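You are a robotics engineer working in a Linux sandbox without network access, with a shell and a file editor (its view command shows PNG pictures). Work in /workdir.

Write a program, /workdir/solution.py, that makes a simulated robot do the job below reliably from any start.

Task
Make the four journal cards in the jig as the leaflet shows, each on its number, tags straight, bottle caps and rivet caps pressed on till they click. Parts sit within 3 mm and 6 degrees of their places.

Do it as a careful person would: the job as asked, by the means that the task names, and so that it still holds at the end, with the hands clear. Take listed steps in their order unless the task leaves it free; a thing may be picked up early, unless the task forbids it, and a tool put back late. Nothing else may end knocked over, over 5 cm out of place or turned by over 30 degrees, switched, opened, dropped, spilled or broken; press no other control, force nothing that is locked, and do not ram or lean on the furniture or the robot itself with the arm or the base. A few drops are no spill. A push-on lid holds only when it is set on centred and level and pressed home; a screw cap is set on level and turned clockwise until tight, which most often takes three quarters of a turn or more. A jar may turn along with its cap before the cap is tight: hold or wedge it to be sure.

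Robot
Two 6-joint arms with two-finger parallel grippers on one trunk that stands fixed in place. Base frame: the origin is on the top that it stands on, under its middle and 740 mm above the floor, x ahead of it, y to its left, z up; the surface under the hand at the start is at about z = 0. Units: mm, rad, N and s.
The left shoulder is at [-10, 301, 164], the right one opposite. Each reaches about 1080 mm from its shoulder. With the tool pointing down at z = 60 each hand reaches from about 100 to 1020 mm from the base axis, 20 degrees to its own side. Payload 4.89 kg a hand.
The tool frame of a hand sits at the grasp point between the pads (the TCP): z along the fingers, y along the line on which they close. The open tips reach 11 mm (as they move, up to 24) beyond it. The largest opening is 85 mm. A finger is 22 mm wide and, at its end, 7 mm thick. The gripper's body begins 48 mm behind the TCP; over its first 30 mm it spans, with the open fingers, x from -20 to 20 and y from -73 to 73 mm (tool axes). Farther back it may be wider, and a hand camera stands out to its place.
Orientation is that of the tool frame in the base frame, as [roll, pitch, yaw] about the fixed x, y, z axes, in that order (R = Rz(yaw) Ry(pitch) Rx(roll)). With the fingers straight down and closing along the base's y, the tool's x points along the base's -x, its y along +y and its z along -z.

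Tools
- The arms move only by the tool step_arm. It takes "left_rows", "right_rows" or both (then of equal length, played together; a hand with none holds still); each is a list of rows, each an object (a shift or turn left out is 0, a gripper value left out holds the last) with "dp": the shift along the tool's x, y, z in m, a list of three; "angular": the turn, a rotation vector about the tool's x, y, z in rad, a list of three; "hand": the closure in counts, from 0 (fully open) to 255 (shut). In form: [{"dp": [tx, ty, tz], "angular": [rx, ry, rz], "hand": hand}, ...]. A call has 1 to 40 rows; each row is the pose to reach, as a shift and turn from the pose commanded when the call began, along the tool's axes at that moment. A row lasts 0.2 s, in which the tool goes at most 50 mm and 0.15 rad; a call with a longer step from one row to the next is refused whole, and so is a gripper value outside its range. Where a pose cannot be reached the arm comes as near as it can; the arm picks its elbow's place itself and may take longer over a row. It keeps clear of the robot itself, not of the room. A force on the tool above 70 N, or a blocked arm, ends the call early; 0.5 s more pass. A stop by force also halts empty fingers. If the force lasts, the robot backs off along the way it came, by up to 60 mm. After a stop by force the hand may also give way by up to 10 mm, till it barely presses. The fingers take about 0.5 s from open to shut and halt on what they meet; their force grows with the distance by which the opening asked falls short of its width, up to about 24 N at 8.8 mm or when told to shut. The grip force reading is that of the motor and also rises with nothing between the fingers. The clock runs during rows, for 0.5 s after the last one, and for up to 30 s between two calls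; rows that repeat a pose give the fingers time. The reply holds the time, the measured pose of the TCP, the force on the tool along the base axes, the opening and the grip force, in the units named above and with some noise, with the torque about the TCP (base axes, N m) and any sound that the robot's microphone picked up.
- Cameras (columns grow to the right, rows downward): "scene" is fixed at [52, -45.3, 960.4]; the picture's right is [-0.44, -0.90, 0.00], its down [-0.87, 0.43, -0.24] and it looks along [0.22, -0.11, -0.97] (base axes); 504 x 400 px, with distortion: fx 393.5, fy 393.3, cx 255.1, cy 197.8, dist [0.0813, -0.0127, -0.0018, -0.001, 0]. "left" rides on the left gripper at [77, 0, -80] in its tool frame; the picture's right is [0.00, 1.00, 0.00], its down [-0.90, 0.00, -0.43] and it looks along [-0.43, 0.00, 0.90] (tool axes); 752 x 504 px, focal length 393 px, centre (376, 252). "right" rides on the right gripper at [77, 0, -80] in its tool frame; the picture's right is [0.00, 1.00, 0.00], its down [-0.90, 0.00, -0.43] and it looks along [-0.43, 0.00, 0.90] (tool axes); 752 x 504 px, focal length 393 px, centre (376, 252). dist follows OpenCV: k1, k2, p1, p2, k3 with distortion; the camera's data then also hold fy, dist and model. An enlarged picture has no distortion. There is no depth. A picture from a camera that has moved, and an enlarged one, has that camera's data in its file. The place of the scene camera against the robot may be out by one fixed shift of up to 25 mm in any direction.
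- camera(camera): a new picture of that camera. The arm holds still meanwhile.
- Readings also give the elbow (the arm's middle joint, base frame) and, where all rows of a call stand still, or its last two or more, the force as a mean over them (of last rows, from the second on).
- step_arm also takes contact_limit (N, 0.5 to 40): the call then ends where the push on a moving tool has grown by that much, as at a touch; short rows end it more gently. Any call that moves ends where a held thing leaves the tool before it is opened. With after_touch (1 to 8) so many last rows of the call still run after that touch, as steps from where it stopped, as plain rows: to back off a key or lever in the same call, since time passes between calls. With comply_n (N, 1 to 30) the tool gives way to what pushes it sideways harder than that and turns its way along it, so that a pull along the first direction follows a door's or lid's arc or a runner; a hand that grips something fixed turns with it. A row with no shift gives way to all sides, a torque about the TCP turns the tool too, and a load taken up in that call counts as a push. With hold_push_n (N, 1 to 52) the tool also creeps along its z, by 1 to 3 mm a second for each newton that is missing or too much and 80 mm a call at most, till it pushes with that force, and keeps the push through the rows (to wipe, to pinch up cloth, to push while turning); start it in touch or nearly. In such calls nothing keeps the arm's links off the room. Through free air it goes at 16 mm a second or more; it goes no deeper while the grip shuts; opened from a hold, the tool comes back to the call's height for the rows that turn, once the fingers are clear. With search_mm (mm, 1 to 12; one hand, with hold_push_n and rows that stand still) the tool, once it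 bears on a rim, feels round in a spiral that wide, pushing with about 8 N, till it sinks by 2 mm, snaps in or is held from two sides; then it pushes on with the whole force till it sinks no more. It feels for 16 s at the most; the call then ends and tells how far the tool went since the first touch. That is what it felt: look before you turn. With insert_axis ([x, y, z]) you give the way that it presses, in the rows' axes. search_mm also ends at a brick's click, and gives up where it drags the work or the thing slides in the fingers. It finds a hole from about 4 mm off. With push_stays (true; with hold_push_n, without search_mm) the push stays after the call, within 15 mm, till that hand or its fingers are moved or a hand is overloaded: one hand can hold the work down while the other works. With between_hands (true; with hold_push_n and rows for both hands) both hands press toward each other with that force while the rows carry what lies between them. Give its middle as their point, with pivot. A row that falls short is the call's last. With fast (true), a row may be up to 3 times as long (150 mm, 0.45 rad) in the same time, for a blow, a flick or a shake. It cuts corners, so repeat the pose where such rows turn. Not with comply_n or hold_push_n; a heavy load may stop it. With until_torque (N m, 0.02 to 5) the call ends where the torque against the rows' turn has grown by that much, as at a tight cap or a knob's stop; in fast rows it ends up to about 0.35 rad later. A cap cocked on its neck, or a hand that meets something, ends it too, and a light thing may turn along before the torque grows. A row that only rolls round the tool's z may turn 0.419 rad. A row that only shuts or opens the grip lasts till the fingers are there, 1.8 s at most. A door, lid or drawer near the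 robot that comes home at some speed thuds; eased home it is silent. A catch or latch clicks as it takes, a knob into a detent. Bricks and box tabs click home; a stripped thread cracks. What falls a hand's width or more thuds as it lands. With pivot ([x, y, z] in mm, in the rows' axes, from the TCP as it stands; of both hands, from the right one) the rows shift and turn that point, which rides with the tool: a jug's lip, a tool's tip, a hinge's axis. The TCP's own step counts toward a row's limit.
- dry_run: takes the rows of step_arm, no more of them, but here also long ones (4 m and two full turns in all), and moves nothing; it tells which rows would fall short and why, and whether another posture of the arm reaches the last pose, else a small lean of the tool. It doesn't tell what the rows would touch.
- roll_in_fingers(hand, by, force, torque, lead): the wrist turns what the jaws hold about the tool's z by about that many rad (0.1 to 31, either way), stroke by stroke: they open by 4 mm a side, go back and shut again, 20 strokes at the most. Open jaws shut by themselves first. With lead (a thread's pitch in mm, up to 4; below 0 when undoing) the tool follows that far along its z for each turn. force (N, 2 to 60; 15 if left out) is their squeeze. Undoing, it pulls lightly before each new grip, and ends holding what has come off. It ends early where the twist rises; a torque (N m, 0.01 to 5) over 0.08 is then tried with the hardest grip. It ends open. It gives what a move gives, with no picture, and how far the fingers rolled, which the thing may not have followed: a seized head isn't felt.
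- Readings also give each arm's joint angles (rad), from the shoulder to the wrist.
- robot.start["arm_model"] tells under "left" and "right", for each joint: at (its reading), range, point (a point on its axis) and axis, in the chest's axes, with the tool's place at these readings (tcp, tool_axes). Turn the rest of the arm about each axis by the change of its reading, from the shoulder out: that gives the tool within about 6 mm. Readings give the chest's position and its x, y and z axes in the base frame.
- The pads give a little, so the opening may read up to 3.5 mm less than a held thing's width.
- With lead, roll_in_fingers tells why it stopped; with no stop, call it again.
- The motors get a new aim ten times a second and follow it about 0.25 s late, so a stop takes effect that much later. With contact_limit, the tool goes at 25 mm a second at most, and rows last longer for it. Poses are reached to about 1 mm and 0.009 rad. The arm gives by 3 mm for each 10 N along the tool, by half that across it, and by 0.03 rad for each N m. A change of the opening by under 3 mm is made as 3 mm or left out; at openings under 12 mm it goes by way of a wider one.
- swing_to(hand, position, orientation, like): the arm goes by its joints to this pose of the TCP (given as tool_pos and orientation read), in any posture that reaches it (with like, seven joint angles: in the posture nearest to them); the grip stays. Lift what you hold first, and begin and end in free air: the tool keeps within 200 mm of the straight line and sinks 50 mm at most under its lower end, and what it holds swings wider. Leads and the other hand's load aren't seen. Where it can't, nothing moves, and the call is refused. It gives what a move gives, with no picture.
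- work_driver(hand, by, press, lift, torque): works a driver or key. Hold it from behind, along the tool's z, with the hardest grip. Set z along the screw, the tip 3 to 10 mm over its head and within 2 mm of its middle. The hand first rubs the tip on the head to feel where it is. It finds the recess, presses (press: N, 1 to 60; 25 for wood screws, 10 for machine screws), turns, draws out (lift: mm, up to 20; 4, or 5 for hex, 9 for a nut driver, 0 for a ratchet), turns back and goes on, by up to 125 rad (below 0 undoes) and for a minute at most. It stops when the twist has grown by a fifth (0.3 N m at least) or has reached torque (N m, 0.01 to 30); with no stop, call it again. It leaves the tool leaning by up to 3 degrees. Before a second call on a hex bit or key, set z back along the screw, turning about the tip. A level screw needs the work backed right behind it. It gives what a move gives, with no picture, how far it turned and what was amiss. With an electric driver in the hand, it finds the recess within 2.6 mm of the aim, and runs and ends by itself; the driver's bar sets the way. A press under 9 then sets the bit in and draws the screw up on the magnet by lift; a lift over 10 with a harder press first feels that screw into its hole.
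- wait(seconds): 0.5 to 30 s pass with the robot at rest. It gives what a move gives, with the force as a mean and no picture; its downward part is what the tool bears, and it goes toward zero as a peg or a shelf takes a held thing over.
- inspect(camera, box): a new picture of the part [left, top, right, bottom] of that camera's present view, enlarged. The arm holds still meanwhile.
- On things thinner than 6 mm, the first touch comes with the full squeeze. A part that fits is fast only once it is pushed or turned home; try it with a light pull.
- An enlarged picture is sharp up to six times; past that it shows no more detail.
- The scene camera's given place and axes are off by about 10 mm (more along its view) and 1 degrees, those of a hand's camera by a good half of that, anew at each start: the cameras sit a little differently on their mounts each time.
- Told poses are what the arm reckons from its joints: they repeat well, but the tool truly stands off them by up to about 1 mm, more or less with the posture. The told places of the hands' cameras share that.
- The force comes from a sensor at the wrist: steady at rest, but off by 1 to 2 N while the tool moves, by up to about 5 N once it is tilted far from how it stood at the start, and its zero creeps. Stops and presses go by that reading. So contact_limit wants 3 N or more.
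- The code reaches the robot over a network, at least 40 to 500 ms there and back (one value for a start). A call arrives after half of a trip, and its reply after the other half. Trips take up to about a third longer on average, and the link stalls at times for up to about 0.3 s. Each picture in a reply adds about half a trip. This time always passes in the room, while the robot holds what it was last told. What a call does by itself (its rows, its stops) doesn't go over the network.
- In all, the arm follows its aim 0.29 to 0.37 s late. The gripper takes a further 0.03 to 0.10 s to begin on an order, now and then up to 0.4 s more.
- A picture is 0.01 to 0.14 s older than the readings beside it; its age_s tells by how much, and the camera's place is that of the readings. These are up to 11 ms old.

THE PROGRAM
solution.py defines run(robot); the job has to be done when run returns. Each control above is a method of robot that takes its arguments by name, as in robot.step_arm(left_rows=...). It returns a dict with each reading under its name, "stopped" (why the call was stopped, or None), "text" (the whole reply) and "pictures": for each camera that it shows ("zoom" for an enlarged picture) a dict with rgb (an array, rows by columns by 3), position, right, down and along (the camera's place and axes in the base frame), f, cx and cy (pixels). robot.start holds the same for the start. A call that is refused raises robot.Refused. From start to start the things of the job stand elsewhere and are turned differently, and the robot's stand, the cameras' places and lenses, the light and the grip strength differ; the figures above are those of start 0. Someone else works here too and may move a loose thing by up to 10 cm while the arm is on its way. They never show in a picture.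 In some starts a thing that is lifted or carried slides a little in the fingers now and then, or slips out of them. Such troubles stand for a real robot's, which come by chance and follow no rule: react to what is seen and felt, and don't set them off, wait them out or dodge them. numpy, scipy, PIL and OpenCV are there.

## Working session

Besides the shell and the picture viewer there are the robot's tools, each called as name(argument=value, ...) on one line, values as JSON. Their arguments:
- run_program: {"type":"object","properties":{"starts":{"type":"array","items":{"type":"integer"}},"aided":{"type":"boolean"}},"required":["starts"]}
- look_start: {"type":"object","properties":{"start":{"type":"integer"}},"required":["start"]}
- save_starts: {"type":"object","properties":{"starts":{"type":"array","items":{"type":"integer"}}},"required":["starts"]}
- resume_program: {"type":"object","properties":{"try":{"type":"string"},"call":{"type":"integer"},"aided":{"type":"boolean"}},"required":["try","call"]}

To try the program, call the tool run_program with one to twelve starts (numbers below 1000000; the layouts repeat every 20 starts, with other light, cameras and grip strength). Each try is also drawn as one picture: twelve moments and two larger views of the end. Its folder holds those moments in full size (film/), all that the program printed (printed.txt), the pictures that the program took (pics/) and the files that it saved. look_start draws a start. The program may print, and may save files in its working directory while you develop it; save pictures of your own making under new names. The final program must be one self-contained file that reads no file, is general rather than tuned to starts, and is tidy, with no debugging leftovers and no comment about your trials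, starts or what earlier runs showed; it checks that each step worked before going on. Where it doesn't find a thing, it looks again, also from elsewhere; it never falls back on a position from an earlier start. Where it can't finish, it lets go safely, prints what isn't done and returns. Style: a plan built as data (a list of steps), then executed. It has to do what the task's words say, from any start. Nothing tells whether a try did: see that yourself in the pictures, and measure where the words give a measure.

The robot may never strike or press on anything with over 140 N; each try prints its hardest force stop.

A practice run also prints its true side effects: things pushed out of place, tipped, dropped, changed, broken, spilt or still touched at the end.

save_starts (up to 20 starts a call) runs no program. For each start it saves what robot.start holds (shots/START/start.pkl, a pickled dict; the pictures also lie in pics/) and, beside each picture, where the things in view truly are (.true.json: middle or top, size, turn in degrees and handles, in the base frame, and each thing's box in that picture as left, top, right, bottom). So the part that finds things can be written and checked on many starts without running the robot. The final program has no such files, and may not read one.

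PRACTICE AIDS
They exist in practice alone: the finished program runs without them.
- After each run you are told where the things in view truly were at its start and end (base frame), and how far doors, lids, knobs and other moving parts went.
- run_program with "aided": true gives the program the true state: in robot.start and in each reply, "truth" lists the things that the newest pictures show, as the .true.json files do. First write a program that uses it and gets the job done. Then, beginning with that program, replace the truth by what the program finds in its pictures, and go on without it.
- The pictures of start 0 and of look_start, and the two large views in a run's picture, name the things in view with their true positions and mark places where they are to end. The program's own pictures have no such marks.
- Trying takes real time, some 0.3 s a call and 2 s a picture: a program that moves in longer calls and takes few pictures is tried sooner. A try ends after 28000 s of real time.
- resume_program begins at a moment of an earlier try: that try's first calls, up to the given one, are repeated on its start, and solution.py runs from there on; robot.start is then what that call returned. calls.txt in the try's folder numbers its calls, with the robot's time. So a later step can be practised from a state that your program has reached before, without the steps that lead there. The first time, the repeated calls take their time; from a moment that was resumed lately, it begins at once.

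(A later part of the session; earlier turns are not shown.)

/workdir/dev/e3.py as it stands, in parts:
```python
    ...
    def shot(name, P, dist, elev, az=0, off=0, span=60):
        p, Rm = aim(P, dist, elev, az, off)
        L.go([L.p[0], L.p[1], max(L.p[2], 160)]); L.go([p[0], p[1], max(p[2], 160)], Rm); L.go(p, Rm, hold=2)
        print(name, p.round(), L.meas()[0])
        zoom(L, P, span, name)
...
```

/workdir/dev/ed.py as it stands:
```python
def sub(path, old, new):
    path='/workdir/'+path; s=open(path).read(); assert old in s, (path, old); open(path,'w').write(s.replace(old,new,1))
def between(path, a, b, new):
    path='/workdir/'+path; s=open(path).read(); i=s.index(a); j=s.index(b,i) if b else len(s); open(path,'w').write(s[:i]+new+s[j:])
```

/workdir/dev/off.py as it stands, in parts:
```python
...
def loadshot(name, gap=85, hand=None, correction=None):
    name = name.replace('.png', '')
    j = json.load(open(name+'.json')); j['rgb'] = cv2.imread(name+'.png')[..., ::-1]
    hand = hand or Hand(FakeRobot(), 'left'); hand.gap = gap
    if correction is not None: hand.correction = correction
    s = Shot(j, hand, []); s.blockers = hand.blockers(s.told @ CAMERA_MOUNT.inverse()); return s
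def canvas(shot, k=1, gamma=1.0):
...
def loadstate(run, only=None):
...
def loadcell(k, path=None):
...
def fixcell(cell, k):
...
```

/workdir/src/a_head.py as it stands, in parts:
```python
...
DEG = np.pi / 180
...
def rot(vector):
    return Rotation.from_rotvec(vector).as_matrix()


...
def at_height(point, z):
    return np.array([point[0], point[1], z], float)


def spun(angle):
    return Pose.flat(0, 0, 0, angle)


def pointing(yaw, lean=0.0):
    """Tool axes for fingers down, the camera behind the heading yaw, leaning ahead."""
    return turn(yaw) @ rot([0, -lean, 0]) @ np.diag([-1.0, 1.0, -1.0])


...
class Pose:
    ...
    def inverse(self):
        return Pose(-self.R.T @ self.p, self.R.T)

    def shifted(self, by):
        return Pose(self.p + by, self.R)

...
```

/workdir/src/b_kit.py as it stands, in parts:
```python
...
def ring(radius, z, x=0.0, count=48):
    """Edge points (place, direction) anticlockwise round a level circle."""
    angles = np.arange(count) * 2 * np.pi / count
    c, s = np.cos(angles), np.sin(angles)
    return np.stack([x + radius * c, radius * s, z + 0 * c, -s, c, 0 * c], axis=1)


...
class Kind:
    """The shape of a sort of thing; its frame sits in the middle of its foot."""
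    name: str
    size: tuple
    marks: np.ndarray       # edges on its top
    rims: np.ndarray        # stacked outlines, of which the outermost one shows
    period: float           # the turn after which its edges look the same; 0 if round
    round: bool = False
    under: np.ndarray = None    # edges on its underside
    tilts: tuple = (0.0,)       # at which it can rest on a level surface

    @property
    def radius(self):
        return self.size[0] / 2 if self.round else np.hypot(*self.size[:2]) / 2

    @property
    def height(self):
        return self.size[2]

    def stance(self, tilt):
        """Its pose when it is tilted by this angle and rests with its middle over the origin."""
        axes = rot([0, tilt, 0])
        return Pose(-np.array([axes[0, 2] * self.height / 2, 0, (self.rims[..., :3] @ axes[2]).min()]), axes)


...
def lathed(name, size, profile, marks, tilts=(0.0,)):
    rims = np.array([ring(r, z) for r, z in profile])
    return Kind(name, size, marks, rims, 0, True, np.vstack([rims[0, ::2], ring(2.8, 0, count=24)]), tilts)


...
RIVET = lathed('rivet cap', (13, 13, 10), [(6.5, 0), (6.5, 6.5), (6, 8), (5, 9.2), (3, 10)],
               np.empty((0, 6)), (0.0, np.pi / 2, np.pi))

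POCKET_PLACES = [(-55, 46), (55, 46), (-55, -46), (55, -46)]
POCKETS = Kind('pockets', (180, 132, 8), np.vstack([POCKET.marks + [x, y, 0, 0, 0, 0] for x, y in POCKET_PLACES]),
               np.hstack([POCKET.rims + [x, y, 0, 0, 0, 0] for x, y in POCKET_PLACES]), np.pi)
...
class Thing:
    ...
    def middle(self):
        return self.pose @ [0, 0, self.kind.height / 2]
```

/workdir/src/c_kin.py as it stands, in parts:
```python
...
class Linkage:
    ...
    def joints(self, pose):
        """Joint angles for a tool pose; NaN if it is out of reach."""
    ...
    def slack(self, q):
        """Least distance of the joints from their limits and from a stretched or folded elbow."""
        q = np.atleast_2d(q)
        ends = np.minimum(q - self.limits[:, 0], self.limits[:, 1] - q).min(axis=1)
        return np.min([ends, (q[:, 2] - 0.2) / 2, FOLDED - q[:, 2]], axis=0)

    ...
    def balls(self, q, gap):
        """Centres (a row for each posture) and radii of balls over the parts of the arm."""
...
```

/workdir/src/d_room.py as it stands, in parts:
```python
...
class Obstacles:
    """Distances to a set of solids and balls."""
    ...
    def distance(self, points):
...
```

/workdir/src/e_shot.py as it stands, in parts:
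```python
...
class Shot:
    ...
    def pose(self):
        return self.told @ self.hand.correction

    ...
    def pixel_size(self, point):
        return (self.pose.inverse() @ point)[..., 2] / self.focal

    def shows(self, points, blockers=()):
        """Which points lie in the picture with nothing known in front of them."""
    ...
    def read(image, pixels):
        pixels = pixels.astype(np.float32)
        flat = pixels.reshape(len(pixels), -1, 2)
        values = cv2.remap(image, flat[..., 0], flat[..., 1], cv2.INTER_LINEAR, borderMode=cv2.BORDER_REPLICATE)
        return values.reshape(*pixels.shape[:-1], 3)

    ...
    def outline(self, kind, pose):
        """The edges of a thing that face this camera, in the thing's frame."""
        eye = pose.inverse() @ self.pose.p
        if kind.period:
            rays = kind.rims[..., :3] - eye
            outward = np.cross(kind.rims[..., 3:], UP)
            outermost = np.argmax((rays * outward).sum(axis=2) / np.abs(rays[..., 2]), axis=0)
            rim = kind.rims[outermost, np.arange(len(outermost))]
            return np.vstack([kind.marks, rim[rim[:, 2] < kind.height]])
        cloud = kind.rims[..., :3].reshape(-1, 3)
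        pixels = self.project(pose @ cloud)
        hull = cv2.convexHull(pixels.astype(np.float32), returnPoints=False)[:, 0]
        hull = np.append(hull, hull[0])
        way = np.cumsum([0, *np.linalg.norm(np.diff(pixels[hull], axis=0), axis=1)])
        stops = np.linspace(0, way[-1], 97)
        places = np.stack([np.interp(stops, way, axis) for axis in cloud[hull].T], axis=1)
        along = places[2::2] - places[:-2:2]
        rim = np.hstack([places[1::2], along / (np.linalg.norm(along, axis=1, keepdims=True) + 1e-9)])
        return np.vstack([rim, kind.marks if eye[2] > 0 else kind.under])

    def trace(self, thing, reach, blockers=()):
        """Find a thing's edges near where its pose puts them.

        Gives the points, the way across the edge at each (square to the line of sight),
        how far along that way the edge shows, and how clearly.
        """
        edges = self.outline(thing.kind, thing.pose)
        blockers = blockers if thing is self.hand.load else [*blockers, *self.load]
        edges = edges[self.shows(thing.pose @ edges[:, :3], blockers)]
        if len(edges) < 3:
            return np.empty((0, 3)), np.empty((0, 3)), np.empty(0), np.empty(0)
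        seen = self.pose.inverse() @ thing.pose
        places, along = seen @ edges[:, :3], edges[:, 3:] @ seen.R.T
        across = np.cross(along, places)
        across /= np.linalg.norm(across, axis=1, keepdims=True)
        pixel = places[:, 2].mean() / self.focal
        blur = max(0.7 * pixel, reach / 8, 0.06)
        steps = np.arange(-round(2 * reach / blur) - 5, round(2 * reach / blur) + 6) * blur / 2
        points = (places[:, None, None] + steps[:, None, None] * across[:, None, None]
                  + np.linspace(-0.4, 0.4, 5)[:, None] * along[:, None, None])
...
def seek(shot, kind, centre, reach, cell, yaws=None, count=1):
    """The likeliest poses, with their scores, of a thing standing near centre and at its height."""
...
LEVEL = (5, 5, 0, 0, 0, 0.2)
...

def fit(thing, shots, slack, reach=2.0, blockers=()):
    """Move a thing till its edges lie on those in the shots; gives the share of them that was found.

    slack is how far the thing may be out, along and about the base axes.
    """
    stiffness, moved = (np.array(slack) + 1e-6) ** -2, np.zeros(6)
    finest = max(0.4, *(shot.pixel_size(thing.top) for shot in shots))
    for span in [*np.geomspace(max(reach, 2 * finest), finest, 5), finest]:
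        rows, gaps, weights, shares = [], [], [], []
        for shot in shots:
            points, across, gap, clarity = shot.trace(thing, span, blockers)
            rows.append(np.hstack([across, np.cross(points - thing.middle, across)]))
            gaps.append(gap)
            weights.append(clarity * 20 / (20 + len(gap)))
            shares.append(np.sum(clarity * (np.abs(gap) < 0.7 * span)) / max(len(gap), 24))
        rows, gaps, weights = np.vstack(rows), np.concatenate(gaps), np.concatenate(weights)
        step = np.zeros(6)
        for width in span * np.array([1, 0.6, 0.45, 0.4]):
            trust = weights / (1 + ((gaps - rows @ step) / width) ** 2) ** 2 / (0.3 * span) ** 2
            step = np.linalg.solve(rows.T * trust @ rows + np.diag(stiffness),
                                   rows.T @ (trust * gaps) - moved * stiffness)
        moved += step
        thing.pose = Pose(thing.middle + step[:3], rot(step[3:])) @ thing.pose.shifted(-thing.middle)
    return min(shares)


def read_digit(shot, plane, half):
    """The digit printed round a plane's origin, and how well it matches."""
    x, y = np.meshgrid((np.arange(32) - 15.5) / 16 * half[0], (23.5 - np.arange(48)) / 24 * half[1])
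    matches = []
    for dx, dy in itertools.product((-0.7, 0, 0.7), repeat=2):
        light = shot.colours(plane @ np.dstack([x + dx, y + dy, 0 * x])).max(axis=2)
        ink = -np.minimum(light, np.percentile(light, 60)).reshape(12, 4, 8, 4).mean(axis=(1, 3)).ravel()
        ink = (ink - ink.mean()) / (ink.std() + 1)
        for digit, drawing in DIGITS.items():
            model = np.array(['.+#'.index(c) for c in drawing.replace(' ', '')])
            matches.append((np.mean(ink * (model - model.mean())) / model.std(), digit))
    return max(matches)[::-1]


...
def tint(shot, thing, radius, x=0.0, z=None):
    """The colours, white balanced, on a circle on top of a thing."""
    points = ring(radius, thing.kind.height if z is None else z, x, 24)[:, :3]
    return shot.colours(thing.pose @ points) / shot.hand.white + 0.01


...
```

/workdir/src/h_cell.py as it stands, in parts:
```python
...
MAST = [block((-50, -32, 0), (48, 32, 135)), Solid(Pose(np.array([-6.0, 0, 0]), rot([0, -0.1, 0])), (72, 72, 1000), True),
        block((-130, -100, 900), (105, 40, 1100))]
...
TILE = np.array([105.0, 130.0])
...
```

View /workdir/tmp/a.png

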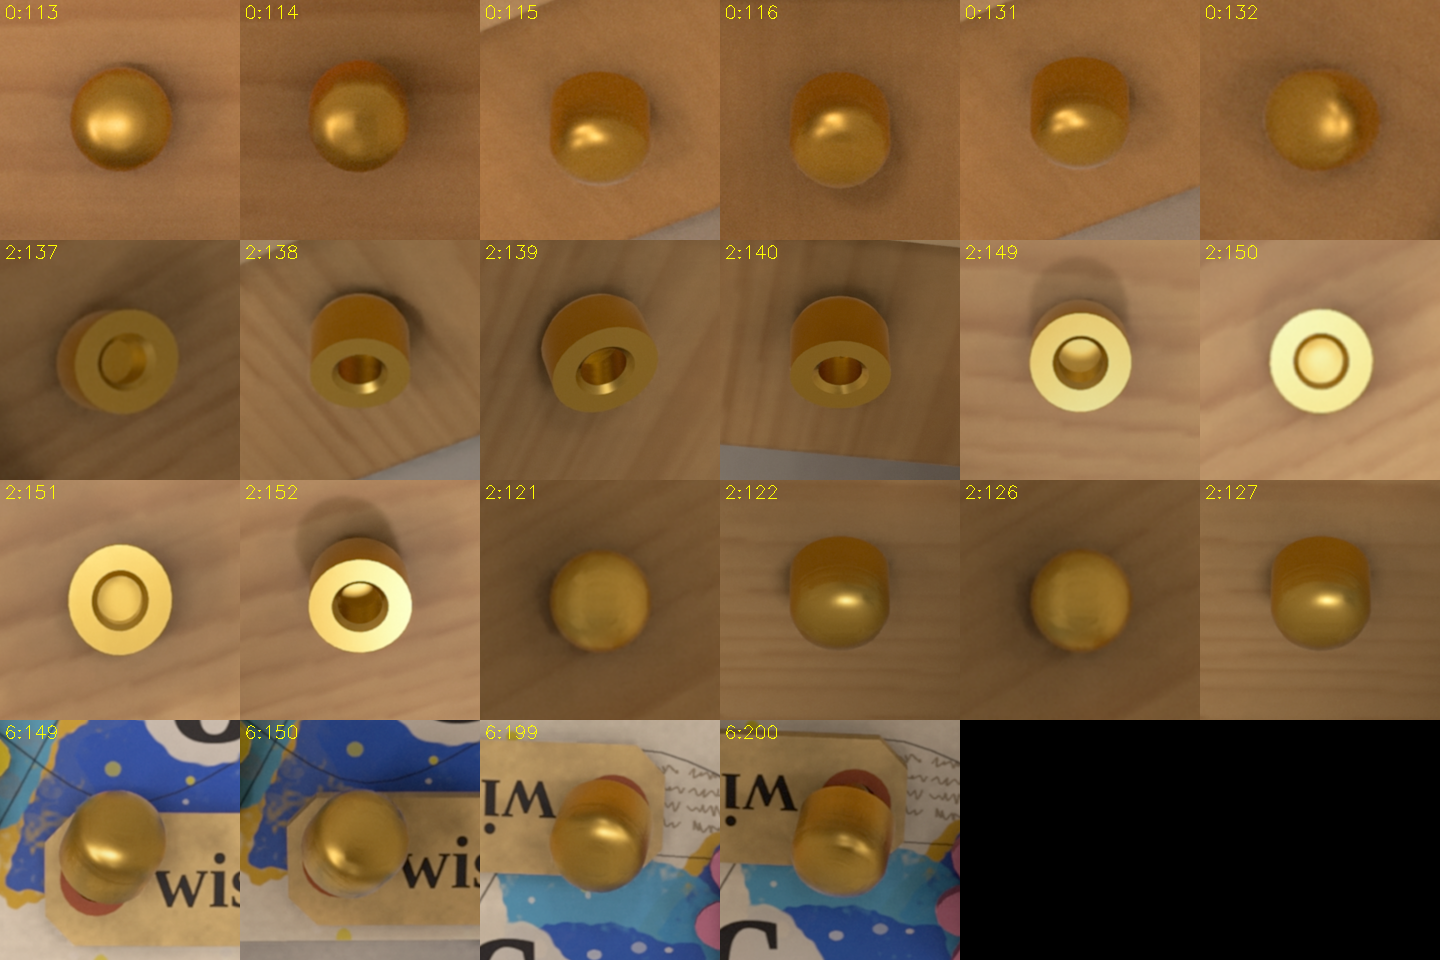

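```bash
cd /workdir && python - <<'EOF'
exec(open('dev/ed.py').read())
# kit: the underside is no longer part of the outline
sub('src/b_kit.py', """    under: np.ndarray = None    # edges on its underside
""", "")
sub('src/b_kit.py', """    return Kind(name, size, marks, rims, 0, True, np.vstack([rims[0, ::2], ring(2.8, 0, count=24)]), tilts)""",
 """    return Kind(name, size, marks, rims, 0, True, tilts)""")
sub('src/b_kit.py', """
POCKET_PLACES =""", """BORE = ring(2.8, 0.7, count=24)

POCKET_PLACES =""")
sub('src/e_shot.py', "        return np.vstack([rim, kind.marks if eye[2] > 0 else kind.under])", "        return np.vstack([rim, kind.marks])")
sub('src/e_shot.py', """    def trace(self, thing, reach, blockers=()):
        \"\"\"Find a thing's edges near where its pose puts them.
""", """    def trace(self, thing, edges, reach, blockers=()):
        \"\"\"Find edges of a thing near where its pose puts them.
""")
sub('src/e_shot.py', """        edges = self.outline(thing.kind, thing.pose)
        blockers =""", """        blockers =""")
sub('src/e_shot.py', "shot.trace(thing, span, blockers)", "shot.trace(thing, shot.outline(thing.kind, thing.pose), span, blockers)")
EOF
cat > dev/t_l.py <<'EOF'
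exec(open('/workdir/dev/off.py').read())
cases = [('021_start0', [113,114], (452,-228,4)), ('021_start0', [115,116], (292.8,-505.7,4)), ('021_start0', [131,132], (290.6,-512,2.5)), ('021_start0', [117,118], (285,-446,4)),
  ('021_start2', [137,138], None), ('021_start2', [139,140], None), ('021_start2', [149,150], None), ('021_start2', [151,152], None), ('021_start2', [121,122], None), ('021_start2', [126,127], None)]
for run, idx, p in cases:
    st, hands, shots = loadstate(run, idx); S = [shots[i] for i in idx]
    if p is None:
        f = max([f for f in st['fits'] if idx[0] in f[1] and f[0] == 'rivet cap'], key=lambda f: f[5]); p = at_height(Pose(f[3], f[4]) @ [0,0,5], 0)
    print(run, idx, np.array(p), 'baseline', np.arccos(np.dot(*[(s.pose.p-p)/np.linalg.norm(s.pose.p-p) for s in S]))/DEG)
    for z in (0, 9):
        out = []
        for tilt in RIVET.tilts:
            best = (0,)
            for s in S:
                level = seek(s, RIVET, at_height(p, z), 14, 0.6, [0.0])[0][0]
                for yaw in np.arange(0, 360, 45 if 0 < tilt < 3 else 360)*DEG:
                    t = Thing(RIVET, level @ spun(yaw) @ RIVET.stance(tilt)); sh = fit(t, S, LEVEL, 2.5)
                    if sh > best[0]: best = (sh, t)
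            t = best[1]; b = []
            for s in S:
                for E, reach in ((ring(2.8, 0.7, count=24), 0.5), (ring(3.2, 0.3, count=24), 0.7)):
                    _, _, gap, cl = s.trace(t, E, reach); b.append(np.sum(cl*(np.abs(gap) < 0.7*reach))/24)
            out.append(f'{best[0]:.2f} {t.middle[:2].round(1)}' + (f' bore {np.array(b)}' if tilt > 3 else ''))
        print('   z', z, ' | '.join(out))
EOF
python dev/t_l.py
```

```text
021_start0 [113, 114] [ 452 -228    4] baseline 14.701292441898133
   z 0 0.49 [ 451.6 -228.2] | 0.55 [ 452.  -228.3] | 0.36 [ 451.3 -228.4] bore [0.65 0.67 0.46 0.59]
   z 9 0.43 [ 454.5 -228.5] | 0.44 [ 455.3 -227.9] | 0.43 [ 452.1 -228.3] bore [0.63 0.51 0.51 0.63]
021_start0 [115, 116] [ 292.8 -505.7    4. ] baseline 24.007927374915266
   z 0 0.55 [ 290.6 -507.6] | 0.51 [ 292.2 -505.4] | 0.33 [ 290.8 -506.3] bore [0.42 0.47 0.31 0.36]
   z 9 0.28 [ 295.7 -498. ] | 0.34 [ 291.2 -501.3] | 0.29 [ 290.9 -501. ] bore [0.22 0.25 0.33 0.35]
021_start0 [131, 132] [ 290.6 -512.     2.5] baseline 43.45134454447808
   z 0 0.49 [ 290.9 -507.6] | 0.47 [ 290.9 -506.5] | 0.26 [ 290.5 -506.9] bore [0.5  0.48 0.46 0.45]
   z 9 0.23 [ 289.4 -505.6] | 0.31 [ 287.7 -504.5] | 0.22 [ 296.8 -497.4] bore [0.44 0.48 0.19 0.23]
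021_start0 [117, 118] [ 285 -446    4] baseline 20.639064766607603
   z 0 0.36 [ 287.2 -443.2] | 0.52 [ 287.  -440.7] | 0.45 [ 286.9 -442.3] bore [0.35 0.43 0.49 0.45]
   z 9 0.77 [ 286.6 -440.6] | 0.49 [ 286.9 -440.7] | 0.49 [ 286.5 -440.4] bore [0.46 0.63 0.3  0.49]
021_start2 [137, 138] [ 430.96 -504.49    0.  ] baseline 25.659416311258454
   z 0 0.59 [ 430.4 -505.5] | 0.60 [ 430.6 -505. ] | 0.85 [ 431.3 -504. ] bore [0.89 0.93 0.9  0.61]
   z 9 0.33 [ 432.3 -502.4] | 0.37 [ 433.2 -502. ] | 0.45 [ 432.1 -502.5] bore [0.51 0.36 0.24 0.34]
021_start2 [139, 140] [ 431.2  -503.65    0.  ] baseline 20.56532804269447
   z 0 0.49 [ 432.2 -505.1] | 0.57 [ 431.6 -504. ] | 0.91 [ 430.9 -503.2] bore [0.93 0.58 0.95 0.66]
   z 9 0.26 [ 430.2 -496.4] | 0.26 [ 429.9 -494.7] | 0.27 [ 426.1 -498.1] bore [0.7  0.81 0.3  0.33]
021_start2 [149, 150] [192.32 -17.3    0.  ] baseline 14.16986041361801
   z 0 0.54 [191.8 -17.4] | 0.48 [191.2 -17.4] | 0.94 [192.3 -17.3] bore [0.94 1.   1.   1.  ]
   z 9 0.60 [192.4 -17.3] | 0.40 [194.5 -17.3] | 0.30 [192.7 -17.3] bore [0.39 0.32 1.   1.  ]
021_start2 [151, 152] [192.35 -17.31   0.  ] baseline 20.91868738662538
   z 0 0.49 [192.  -17.2] | 0.49 [191.1 -17.1] | 0.88 [192.4 -17.3] bore [0.99 1.   0.98 1.  ]
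   z 9 0.50 [192.5 -17.3] | 0.40 [196.1 -18.6] | 0.54 [193.6 -17.6] bore [1.   1.   0.28 0.51]
021_start2 [121, 122] [ 592.19 -400.94    0.  ] baseline 47.190965469144906
   z 0 0.44 [ 592.1 -400.9] | 0.40 [ 592. -401.] | 0.34 [ 592.3 -400.9] bore [0.34 0.35 0.23 0.47]
   z 9 0.23 [ 592.8 -400.3] | 0.23 [ 592.8 -401. ] | 0.22 [ 592.1 -400.6] bore [0.33 0.36 0.25 0.28]
021_start2 [126, 127] [ 592.18 -400.83    0.  ] baseline 45.37978335077225
   z 0 0.51 [ 592.1 -400.9] | 0.45 [ 592.1 -400.8] | 0.33 [ 592.1 -400.8] bore [0.31 0.4  0.19 0.39]
   z 9 0.14 [ 582.8 -400.6] | 0.28 [ 582.1 -401.1] | 0.24 [ 592.6 -399.9] bore [0.35 0.49 0.23 0.24]
```

```bash
cd /workdir && python - <<'EOF'
exec(open('dev/ed.py').read())
sub('src/b_kit.py', """BORE = ring(2.8, 0.7, count=24)
""", "")
between('src/e_shot.py', 'def fit(', 'def read_digit', '''def fit(thing, shots, slack, reach=2.0, blockers=(), play=0.0):
    """Move a thing till its edges lie on those in the shots; gives the share of them that was found.

    slack is how far the thing may be out, along and about the base axes, and play is how far
    the first of two shots may disagree with the second.
    """
    stiffness, moved = (np.array([*slack, play, play, play]) + 1e-6) ** -2, np.zeros(9)
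    finest = max(0.4, *(shot.pixel_size(thing.top) for shot in shots))
    for span in [*np.geomspace(max(reach, 2 * finest), finest, 5), finest]:
        rows, gaps, weights, shares = [], [], [], []
        for shot in shots:
            earlier = shot is not shots[-1]
            points, across, gap, clarity = shot.trace(thing, earlier * moved[6:], span, blockers)
            rows.append(np.hstack([across, np.cross(points - thing.middle, across), earlier * across]))
            gaps.append(gap)
            weights.append(clarity * 20 / (20 + len(gap)))
            shares.append(np.sum(clarity * (np.abs(gap) < 0.7 * span)) / max(len(gap), 24))
        rows, gaps, weights = np.vstack(rows), np.concatenate(gaps), np.concatenate(weights)
        step = np.zeros(9)
        for width in span * np.array([1, 0.6, 0.45, 0.4]):
            trust = weights / (1 + ((gaps - rows @ step) / width) ** 2) ** 2 / (0.3 * span) ** 2
            step = np.linalg.solve(rows.T * trust @ rows + np.diag(stiffness),
                                   rows.T @ (trust * gaps) - moved * stiffness)
        moved += step
        thing.pose = Pose(thing.middle + step[:3], rot(step[3:6])) @ thing.pose.shifted(-thing.middle)
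    return min(shares) * np.exp(-moved[6:] @ moved[6:] / 3.0 ** 2)


''')
sub('src/e_shot.py', """    def trace(self, thing, edges, reach, blockers=()):
        \"\"\"Find edges of a thing near where its pose puts them.
""", """    def trace(self, thing, offset, reach, blockers=()):
        \"\"\"Find a thing's edges near where its pose, shifted by an offset, puts them.
""")
sub('src/e_shot.py', """        blockers = blockers if thing is self.hand.load else [*blockers, *self.load]
        edges = edges[self.shows(thing.pose @ edges[:, :3], blockers)]
""", """        pose = thing.pose.shifted(offset)
        edges = self.outline(thing.kind, pose)
        blockers = blockers if thing is self.hand.load else [*blockers, *self.load]
        edges = edges[self.shows(pose @ edges[:, :3], blockers)]
""")
sub('src/e_shot.py', "seen = self.pose.inverse() @ thing.pose", "seen = self.pose.inverse() @ pose")
s = open('dev/t_l.py').read()
s = s.replace("fit(t, S, LEVEL, 2.5)", "fit(t, S, LEVEL, 2.5, play=0.5)")
i, j = s.index("            for s in S:\n                for E"), s.index("            out.append")
s = s[:i] + "            b = [fit(Thing(RIVET, t.pose), [s], LEVEL, 1.5) for s in S]\n" + s[j:]
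s = s.replace("(f' bore {np.array(b)}' if tilt > 3 else '')", "f' {np.array(b)}'")
open('dev/t_l.py', 'w').write(s)
EOF
python dev/t_l.py
```

```text
021_start0 [113, 114] [ 452 -228    4] baseline 14.701292441898133
   z 0 0.83 [ 451.6 -228.2] [0.96 0.88] | 0.57 [ 451.4 -228.8] [0.6  0.54] | 0.61 [ 452.7 -228.3] [0.82 0.86]
   z 9 0.47 [ 451.2 -228.2] [0.71 0.5 ] | 0.45 [ 452.7 -229.4] [0.54 0.45] | 0.46 [ 452.2 -228.1] [0.67 0.49]
021_start0 [115, 116] [ 292.8 -505.7    4. ] baseline 24.007927374915266
   z 0 0.82 [ 290.8 -508.2] [0.92 0.88] | 0.61 [ 290.9 -507.1] [0.68 0.65] | 0.67 [ 290.8 -506.3] [0.72 0.87]
   z 9 0.30 [ 290.6 -502.7] [0.24 0.55] | 0.32 [ 290.6 -501.3] [0.31 0.55] | 0.32 [ 290.9 -501. ] [0.29 0.58]
021_start0 [131, 132] [ 290.6 -512.     2.5] baseline 43.45134454447808
   z 0 0.85 [ 291.  -507.8] [0.89 0.9 ] | 0.50 [ 290.5 -507.4] [0.87 0.57] | 0.50 [ 290.3 -506.5] [0.7  0.59]
   z 9 0.27 [ 295.8 -499.2] [0.57 0.23] | 0.33 [ 288.4 -504.4] [0.37 0.61] | 0.24 [ 288.3 -505. ] [0.24 0.55]
021_start0 [117, 118] [ 285 -446    4] baseline 20.639064766607603
   z 0 0.38 [ 287.1 -443.1] [0.4  0.69] | 0.54 [ 287.  -440.8] [0.56 0.62] | 0.46 [ 286.9 -442.2] [0.47 0.93]
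   z 9 0.93 [ 286.6 -440.6] [0.94 0.94] | 0.54 [ 286.1 -440.4] [0.55 0.61] | 0.52 [ 286.5 -439.6] [0.65 0.92]
021_start2 [137, 138] [ 430.96 -504.49    0.  ] baseline 25.659416311258454
   z 0 0.73 [ 430.2 -506. ] [0.74 0.87] | 0.60 [ 430.8 -504.7] [0.65 0.77] | 0.91 [ 431.4 -503.8] [0.93 0.95]
   z 9 0.32 [ 432.3 -502.1] [0.91 0.41] | 0.41 [ 432.5 -501.2] [0.58 0.47] | 0.39 [ 432.2 -502.2] [0.68 0.51]
021_start2 [139, 140] [ 431.2  -503.65    0.  ] baseline 20.56532804269447
   z 0 0.68 [ 431.6 -505.8] [0.84 0.74] | 0.66 [ 430.5 -501.7] [0.94 0.7 ] | 0.93 [ 431.1 -503.2] [0.94 0.94]
   z 9 0.31 [ 430.2 -496.5] [0.26 0.56] | 0.29 [ 429.9 -494.9] [0.29 0.4 ] | 0.26 [ 426.1 -498.1] [0.5  0.25]
021_start2 [149, 150] [192.32 -17.3    0.  ] baseline 14.16986041361801
   z 0 0.57 [191.9 -17.4] [0.77 0.71] | 0.47 [192.4 -17.1] [0.51 0.4 ] | 0.94 [192.3 -17.3] [0.95 1.  ]
   z 9 0.61 [192.4 -17.3] [0.62 1.  ] | 0.39 [194.3 -17.4] [0.43 0.43] | 0.60 [192.6 -17.3] [0.62 1.  ]
021_start2 [151, 152] [192.35 -17.31   0.  ] baseline 20.91868738662538
   z 0 0.52 [191.4 -17. ] [0.94 0.62] | 0.51 [192.6 -17. ] [0.5  0.54] | 0.95 [192.5 -17.3] [1.   0.95]
   z 9 0.55 [192.3 -17.3] [0.71 0.56] | 0.42 [196.4 -18.2] [0.42 0.6 ] | 0.53 [193.6 -17.7] [0.58 0.54]
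021_start2 [121, 122] [ 592.19 -400.94    0.  ] baseline 47.190965469144906
   z 0 0.67 [ 591.4 -401.1] [0.73 0.96] | 0.44 [ 589.9 -401.2] [0.45 0.68] | 0.34 [ 592.4 -401. ] [0.61 0.41]
   z 9 0.22 [ 593.  -400.9] [0.49 0.23] | 0.23 [ 591.6 -401. ] [0.43 0.23] | 0.23 [ 592.1 -400.4] [0.53 0.22]
021_start2 [126, 127] [ 592.18 -400.83    0.  ] baseline 45.37978335077225
   z 0 0.64 [ 591.5 -400.8] [0.69 0.96] | 0.43 [ 592.6 -400.7] [0.52 0.44] | 0.31 [ 592.1 -400.8] [0.63 0.45]
   z 9 0.27 [ 593.1 -400.9] [0.64 0.27] | 0.32 [ 581.4 -400.6] [0.37 0.54] | 0.20 [ 592.3 -400.7] [0.45 0.21]
```

```bash
cd /workdir && cat > dev/t_scan.py <<'EOF'
exec(open('/workdir/dev/off.py').read())
def looks(shot, thing):
    upright = Thing(RIVET, Pose(thing.middle))
    brass = np.vstack([tint(shot, upright, radius, z=2) for radius in (0.8, 2, 3.2, 4.4)])
    red, green, blue = np.median(brass, axis=0)
    around = np.median(tint(shot, upright, 11, z=-5), axis=0)
    return (green - blue)/red, brass[:, 1].max()/np.percentile(brass[:, 1], 15), green/red, (blue/red)/(around[2]/around[0])
for k in map(int, sys.argv[1].split(',')):
    run = f"{'019' if k < 12 else '020'}_start{k}"
    st, hands, shots = loadstate(run)
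    cell = loadcell(k); fixcell(cell, k); true = [p.pose.p for p in cell.loose if p.kind is RIVET]
    tiles = st['tiles']; S = shots[-len(tiles):]; out = []
    for tile, shot in zip(tiles, S):
        shot.blockers += cell.tall
        for pose, score in seek(shot, RIVET, at_height(tile, 4), TILE + 5, 1.0, count=8):
            if score > 0.22:
                t = Thing(RIVET, seek(shot, RIVET, pose.p, 4, 0.7, [pose.yaw])[0][0]); sh = fit(t, [shot], LEVEL, 2)
                real = min(np.hypot(*(t.pose.p - p)[:2]) for p in true) < 9
                L = looks(shot, t)
                near = min(cell.loose, key=lambda o: np.hypot(*(o.pose.p - t.pose.p)[:2]) - o.kind.radius)
                if real or sh > 0.38 and L[0] > 0.3: print(k, 'REAL' if real else 'fake', t.pose.p[:2].round(), f'score {score:.2f} share {sh:.2f}', np.array(L), '' if real else (near.kind.name, round(np.hypot(*(near.pose.p - t.pose.p)[:2]))))
EOF
(python dev/t_scan.py 0,1,2,3,4,5,6,7,8,9 > tmp/s1.txt & python dev/t_scan.py 10,11,12,13,14,15,16,17,18,19 > tmp/s2.txt; wait); cat tmp/s1.txt tmp/s2.txt | grep REAL | sort -k8 | awk '{print}' | python -c "
import sys,re,numpy as np
rows=[l for l in sys.stdin]
A=np.array([[float(x) for x in re.findall(r'-?\d+\.?\d*', l)] for l in rows]); print(len(A)); np.set_printoptions(precision=2,suppress=True)
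for q in (0,3,10,50,90,100): print(q, np.percentile(A[:,3:],q,axis=0))
for l,a in zip(rows,A):
    if a[3]<0.35 or a[4]<0.55 or a[5]<0.42 or a[6]<1.5: print(l.strip())
"; cat tmp/s1.txt tmp/s2.txt | grep -c fake; cat tmp/s1.txt tmp/s2.txt | grep fake | grep -v "bottle cap" | head -50
```

```text
38
0 [0.5  0.65 0.47 1.81 0.7  0.36]
3 [0.53 0.66 0.49 2.21 0.7  0.37]
10 [0.56 0.7  0.5  2.68 0.72 0.41]
50 [0.71 0.89 0.52 3.08 0.75 0.51]
90 [0.82 0.98 0.54 3.67 0.81 0.61]
100 [0.92 1.   0.56 4.08 0.9  0.81]
57
12 fake [ 218. -355.] score 0.26 share 0.41 [0.34 1.06 0.54 0.57] ('daisy', 10)
12 fake [262. 129.] score 0.35 share 0.48 [0.55 1.27 0.81 0.87] ('card', 24)
12 fake [492. 111.] score 0.36 share 0.46 [0.31 2.5  0.85 0.88] ('tag', 16)
12 fake [494. 119.] score 0.35 share 0.42 [0.32 1.27 0.85 0.83] ('tag', 10)
13 fake [ 215. -645.] score 0.39 share 0.52 [0.35 2.1  0.53 0.61] ('daisy', 13)
13 fake [ 267. -633.] score 0.34 share 0.41 [0.73 1.1  0.9  0.62] ('daisy', 10)
13 fake [ 694. -822.] score 0.25 share 0.41 [0.35 1.16 0.69 0.87] ('rivet cap', 283)
13 fake [ 241. -158.] score 0.39 share 0.43 [0.57 1.31 0.81 0.65] ('card', 22)
14 fake [ 247. -649.] score 0.37 share 0.38 [0.35 1.18 0.53 0.49] ('daisy', 12)
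14 fake [ 239. -648.] score 0.34 share 0.41 [0.35 2.37 0.54 0.49] ('daisy', 13)
14 fake [ 255. -650.] score 0.32 share 0.45 [0.35 1.52 0.52 0.57] ('daisy', 14)
14 fake [ 219. -164.] score 0.41 share 0.46 [0.57 1.25 0.8  0.69] ('card', 23)
15 fake [  90. -509.] score 0.29 share 0.53 [0.35 1.31 0.69 0.84] ('rivet cap', 75)
15 fake [ 244. -326.] score 0.26 share 0.41 [0.37 1.12 0.52 0.52] ('daisy', 11)
16 fake [ 288. -359.] score 0.30 share 0.39 [0.78 1.04 0.9  0.5 ] ('daisy', 10)
17 fake [ 259. -343.] score 0.26 share 0.41 [0.36 1.06 0.51 0.6 ] ('daisy', 12)
17 fake [ 325. -345.] score 0.33 share 0.44 [0.77 1.04 0.89 0.49] ('daisy', 12)
17 fake [236. 142.] score 0.39 share 0.53 [0.56 1.27 0.79 0.7 ] ('card', 25)
17 fake [466. 132.] score 0.38 share 0.55 [0.33 1.38 0.85 0.86] ('tag', 14)
18 fake [ 254. -350.] score 0.32 share 0.39 [0.35 1.62 0.54 0.57] ('daisy', 14)
18 fake [ 236. -338.] score 0.30 share 0.42 [0.32 1.27 0.54 0.63] ('daisy', 12)
18 fake [ 628. -383.] score 0.22 share 0.40 [0.34 1.18 0.71 0.91] ('rivet cap', 111)
18 fake [436. 125.] score 0.43 share 0.52 [0.31 1.99 0.86 0.91] ('tag', 12)
18 fake [481.  31.] score 0.43 share 0.51 [0.3  1.92 0.87 0.94] ('tag', 15)
19 fake [ 330. -354.] score 0.31 share 0.41 [0.78 1.08 0.9  0.51] ('daisy', 12)
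19 fake [233. 136.] score 0.40 share 0.53 [0.57 1.33 0.8  0.59] ('card', 25)
```

```bash
cd /workdir && cat tmp/s1.txt | head -5; cat tmp/s1.txt tmp/s2.txt | grep fake | grep "bottle cap" | head -32
```

```text
12 fake [ 225. -443.] score 0.71 share 0.41 [0.51 3.39 0.94 0.15] ('bottle cap', 20)
12 fake [ 289. -433.] score 0.86 share 0.50 [0.74 1.44 0.93 0.07] ('bottle cap', 15)
12 fake [ 360. -429.] score 0.85 share 0.39 [0.79 1.05 0.93 0.04] ('bottle cap', 12)
12 fake [ 431. -425.] score 0.83 share 0.46 [0.78 1.05 0.93 0.05] ('bottle cap', 10)
13 fake [ 213. -699.] score 0.94 share 0.50 [0.66 1.03 0.93 0.09] ('bottle cap', 2)
13 fake [ 284. -696.] score 0.85 share 0.64 [0.65 1.02 0.93 0.09] ('bottle cap', 5)
13 fake [ 417. -693.] score 0.93 share 0.50 [0.68 1.03 0.92 0.08] ('bottle cap', 3)
13 fake [ 275. -694.] score 0.92 share 0.56 [0.64 1.04 0.93 0.1 ] ('bottle cap', 4)
14 fake [ 252. -704.] score 0.94 share 0.60 [0.68 1.03 0.94 0.09] ('bottle cap', 4)
14 fake [ 456. -704.] score 0.93 share 0.56 [0.75 1.03 0.92 0.06] ('bottle cap', 4)
14 fake [ 314. -703.] score 0.92 share 0.50 [0.66 1.04 0.93 0.1 ] ('bottle cap', 3)
14 fake [ 386. -703.] score 0.92 share 0.42 [0.69 1.04 0.92 0.08] ('bottle cap', 1)
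15 fake [ 225. -402.] score 0.71 share 0.52 [0.76 3.96 0.93 0.06] ('bottle cap', 17)
15 fake [ 362. -400.] score 0.80 share 0.39 [0.8  1.18 0.92 0.04] ('bottle cap', 11)
15 fake [ 433. -403.] score 0.77 share 0.50 [0.8  1.17 0.92 0.04] ('bottle cap', 9)
16 fake [ 216. -446.] score 0.74 share 0.41 [0.53 3.08 0.95 0.15] ('bottle cap', 20)
16 fake [ 351. -417.] score 0.84 share 0.44 [0.81 1.04 0.93 0.04] ('bottle cap', 12)
16 fake [ 422. -406.] score 0.81 share 0.39 [0.78 1.05 0.92 0.05] ('bottle cap', 9)
16 fake [ 662. -519.] score 0.25 share 0.39 [0.33 1.07 0.71 1.04] ('bottle cap', 266)
17 fake [ 244. -420.] score 0.73 share 0.48 [0.7  2.74 0.93 0.07] ('bottle cap', 18)
17 fake [  90. -509.] score 0.29 share 0.46 [0.33 1.23 0.68 0.76] ('bottle cap', 191)
17 fake [ 379. -412.] score 0.82 share 0.44 [0.79 1.03 0.93 0.04] ('bottle cap', 11)
17 fake [ 451. -412.] score 0.80 share 0.42 [0.78 1.05 0.92 0.04] ('bottle cap', 10)
18 fake [ 251. -403.] score 0.89 share 0.48 [0.61 1.03 0.95 0.11] ('bottle cap', 4)
18 fake [ 455. -403.] score 0.90 share 0.46 [0.68 1.04 0.93 0.09] ('bottle cap', 3)
18 fake [ 385. -403.] score 0.89 share 0.39 [0.62 1.04 0.94 0.11] ('bottle cap', 2)
18 fake [ 313. -403.] score 0.89 share 0.46 [0.63 1.06 0.93 0.1 ] ('bottle cap', 3)
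19 fake [ 249. -427.] score 0.73 share 0.46 [0.7  2.75 0.93 0.08] ('bottle cap', 18)
19 fake [  83. -510.] score 0.26 share 0.50 [0.34 1.21 0.7  0.64] ('bottle cap', 198)
19 fake [ 385. -421.] score 0.83 share 0.42 [0.79 1.07 0.93 0.04] ('bottle cap', 11)
19 fake [ 456. -422.] score 0.81 share 0.44 [0.78 1.07 0.93 0.05] ('bottle cap', 10)
```

```bash
cd /workdir && grep -h -B4 -A1 "out of reach" runs/021_*/log.txt | grep -v "locate\|==" | cut -c1-260 | head -40
```

```text
[725 1258s]   choose left cost 4.8 lean 6 cam down yaw 52 depth 0.0 grounded direct [ 215.63 -466.01    9.  ] cpu 0.3
[736 1277s]     left hand out of reach, approached as far as the arm can: row 8 (row 8: the arm would meet the robot's body; short by 4.0 mm and 0.0 rad)
[736 1277s] !! TROUBLE Trouble the left arm does not reach down there | gap 20.7 at [ 218.4 -460.4   42.1]
[737 1279s]   choose left cost 5.3 lean 6 cam down yaw 37 depth -0.0 grounded direct [ 215.69 -465.93    9.  ] cpu 0.3
[747 1294s]     left hand out of reach, approached as far as the arm can: row 12 (row 12: the arm would meet the robot's body; short by 4.0 mm and 0.0 rad)
[747 1294s] !! TROUBLE Trouble the left arm does not reach down there | gap 20.7 at [ 222.2 -461.4   36.7]
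[748 1296s]   choose left cost 5.3 lean 6 cam up yaw -145 depth 0.0 grounded direct [ 215.75 -466.01    9.  ] cpu 0.4
[758 1314s]     left hand out of reach, approached as far as the arm can: row 10 (row 10: the arm would meet the robot's body; short by 3.0 mm and 0.0 rad)
[758 1314s] !! TROUBLE Trouble the left arm does not reach down there | gap 20.7 at [ 222.6 -461.7   39.1]
```

```bash
cd /workdir && grep -l "out of reach" runs/021_*/log.txt; grep -A8 "^\[758 1314s\] !! TROUBLE" runs/021_start*/log.txt | cut -c1-200 | grep -v locate; cat > dev/t_l.py <<'EOF'
exec(open('/workdir/dev/off.py').read())
cell = loadcell(6); h = cell.hands[1]; o = cell.hands[0]
for p, yaw, lean in (((218.4,-460.4,42.1), 52, 6), ((222.2,-461.4,36.7), 37, 6), ((222.6,-461.7,39.1), -145, -6)):
    T = Pose(np.array(p), pointing((yaw+180)*DEG, lean*DEG)); q = h.arm.joints(T); print(q, 'slack', h.arm.slack(q))
    B = h.arm.balls(q, 21); O = o.arm.balls(o.arm.joints(o.home), 85)
    for name, (c, r) in B.items():
        row = []
        for oname, (oc, orr) in O.items(): row.append(f'{oname} {(cdist(c[0], oc[0]) - r[:, None] - orr).min():.0f}')
        for k, m in enumerate(MAST): row.append(f'mast{k} {(Obstacles([m], (np.array([[0,0,9999.]]), 1)).distance(c[0]) - r).min():.0f}')
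        print('  ', name, *row)
print(h.arm.slack(h.arm.joints(h.home)), h.arm.joints(h.home), h.arm.limits)
EOF
python dev/t_l.py
```

```text
runs/021_start6/log.txt
runs/021_start6/log.txt:[758 1314s] !! TROUBLE Trouble the left arm does not reach down there | gap 20.7 at [ 222.6 -461.7   39.1]
runs/021_start6/log.txt-[759 1317s]   choose left cost 6.2 lean 12 cam down yaw 74 depth -0.0 grounded direct [ 215.39 -466.21    9.  ] cpu 0.5
runs/021_start6/log.txt-[765 1330s]   feel 4 True settled [0.1  0.35 0.04] 1 end [-0.04 -0.48  3.35] z 34.4 F [ 0.8 -0.1  1.7]
runs/021_start6/log.txt-[768 1335s]   taken gap 12.9
runs/021_start6/log.txt-[772 1342s]   base card 9 [ 290.31 -213.97   20.  ] yaw -89.9 tilt 0.0 moved [ 0.77 -0.43  0.  ] share 0.68 shots [194, 195]
runs/021_start6/log.txt-[772 1342s]   gauge d_tool [-2.42 -0.94  1.46] rot [ 3.46 -0.59 -0.44] shares [0.81, 0.86] shot 195 carried [ 279.14 -225.33   55.88] yaw -90.3 tilt 3.6  TRUE brass rivet cap [
runs/021_start6/log.txt-[778 1352s]   feel 4.5 True settled [0.66 0.1  0.38] 5 end [ 0.56 -0.3   5.38] z 56.4 F [-0.6  0.   0.8]
runs/021_start6/log.txt-[780 1354s]   gauge d_tool [ 0.64 -0.2  -0.14] rot [-0.15 -0.   -0.71] shares [0.92] shot 196 carried [ 279.05 -226.6    55.4 ] yaw -89.2 tilt 3.7  TRUE brass rivet cap [367.0,
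[ 1.22  1.12  0.64  1.81  1.48 -1.01] slack [0.22]
   column column 451 arm 453 wrist 699 body 604 fingers 602 mast0 204 mast1 189 mast2 673
   arm column 165 arm 198 wrist 355 body 248 fingers 220 mast0 126 mast1 10 mast2 493
   wrist column 69 arm 104 wrist 362 body 253 fingers 227 mast0 324 mast1 328 mast2 631
   body column 36 arm 194 wrist 485 body 378 fingers 349 mast0 393 mast1 415 mast2 772
   fingers column 70 arm 270 wrist 641 body 534 fingers 505 mast0 437 mast1 454 mast2 917
[ 1.21  1.15  0.58  1.76  1.47 -1.28] slack [0.19]
   column column 450 arm 452 wrist 699 body 604 fingers 601 mast0 201 mast1 187 mast2 675
   arm column 167 arm 194 wrist 361 body 254 fingers 226 mast0 116 mast1 11 mast2 505
   wrist column 75 arm 113 wrist 365 body 261 fingers 233 mast0 331 mast1 337 mast2 636
   body column 51 arm 202 wrist 492 body 384 fingers 356 mast0 396 mast1 416 mast2 779
   fingers column 75 arm 276 wrist 646 body 540 fingers 511 mast0 439 mast1 456 mast2 923
[1.21 1.15 0.57 1.75 1.47 1.82] slack [0.18]
   column column 450 arm 452 wrist 700 body 604 fingers 601 mast0 201 mast1 187 mast2 676
   arm column 168 arm 193 wrist 359 body 253 fingers 225 mast0 115 mast1 11 mast2 506
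   wrist column 76 arm 114 wrist 363 body 259 fingers 231 mast0 333 mast1 338 mast2 634
   body column 37 arm 203 wrist 490 body 382 fingers 354 mast0 397 mast1 416 mast2 777
   fingers column 76 arm 275 wrist 644 body 537 fingers 508 mast0 440 mast1 457 mast2 921
[0.57] [ 0.   -0.58  1.35  0.77  1.57  0.  ] [[-2.97  2.97]
 [-1.66  1.95]
 [ 0.03  2.86]
 [-1.15  4.76]
 [-2.97  2.97]
 [-3.05  3.05]]
```

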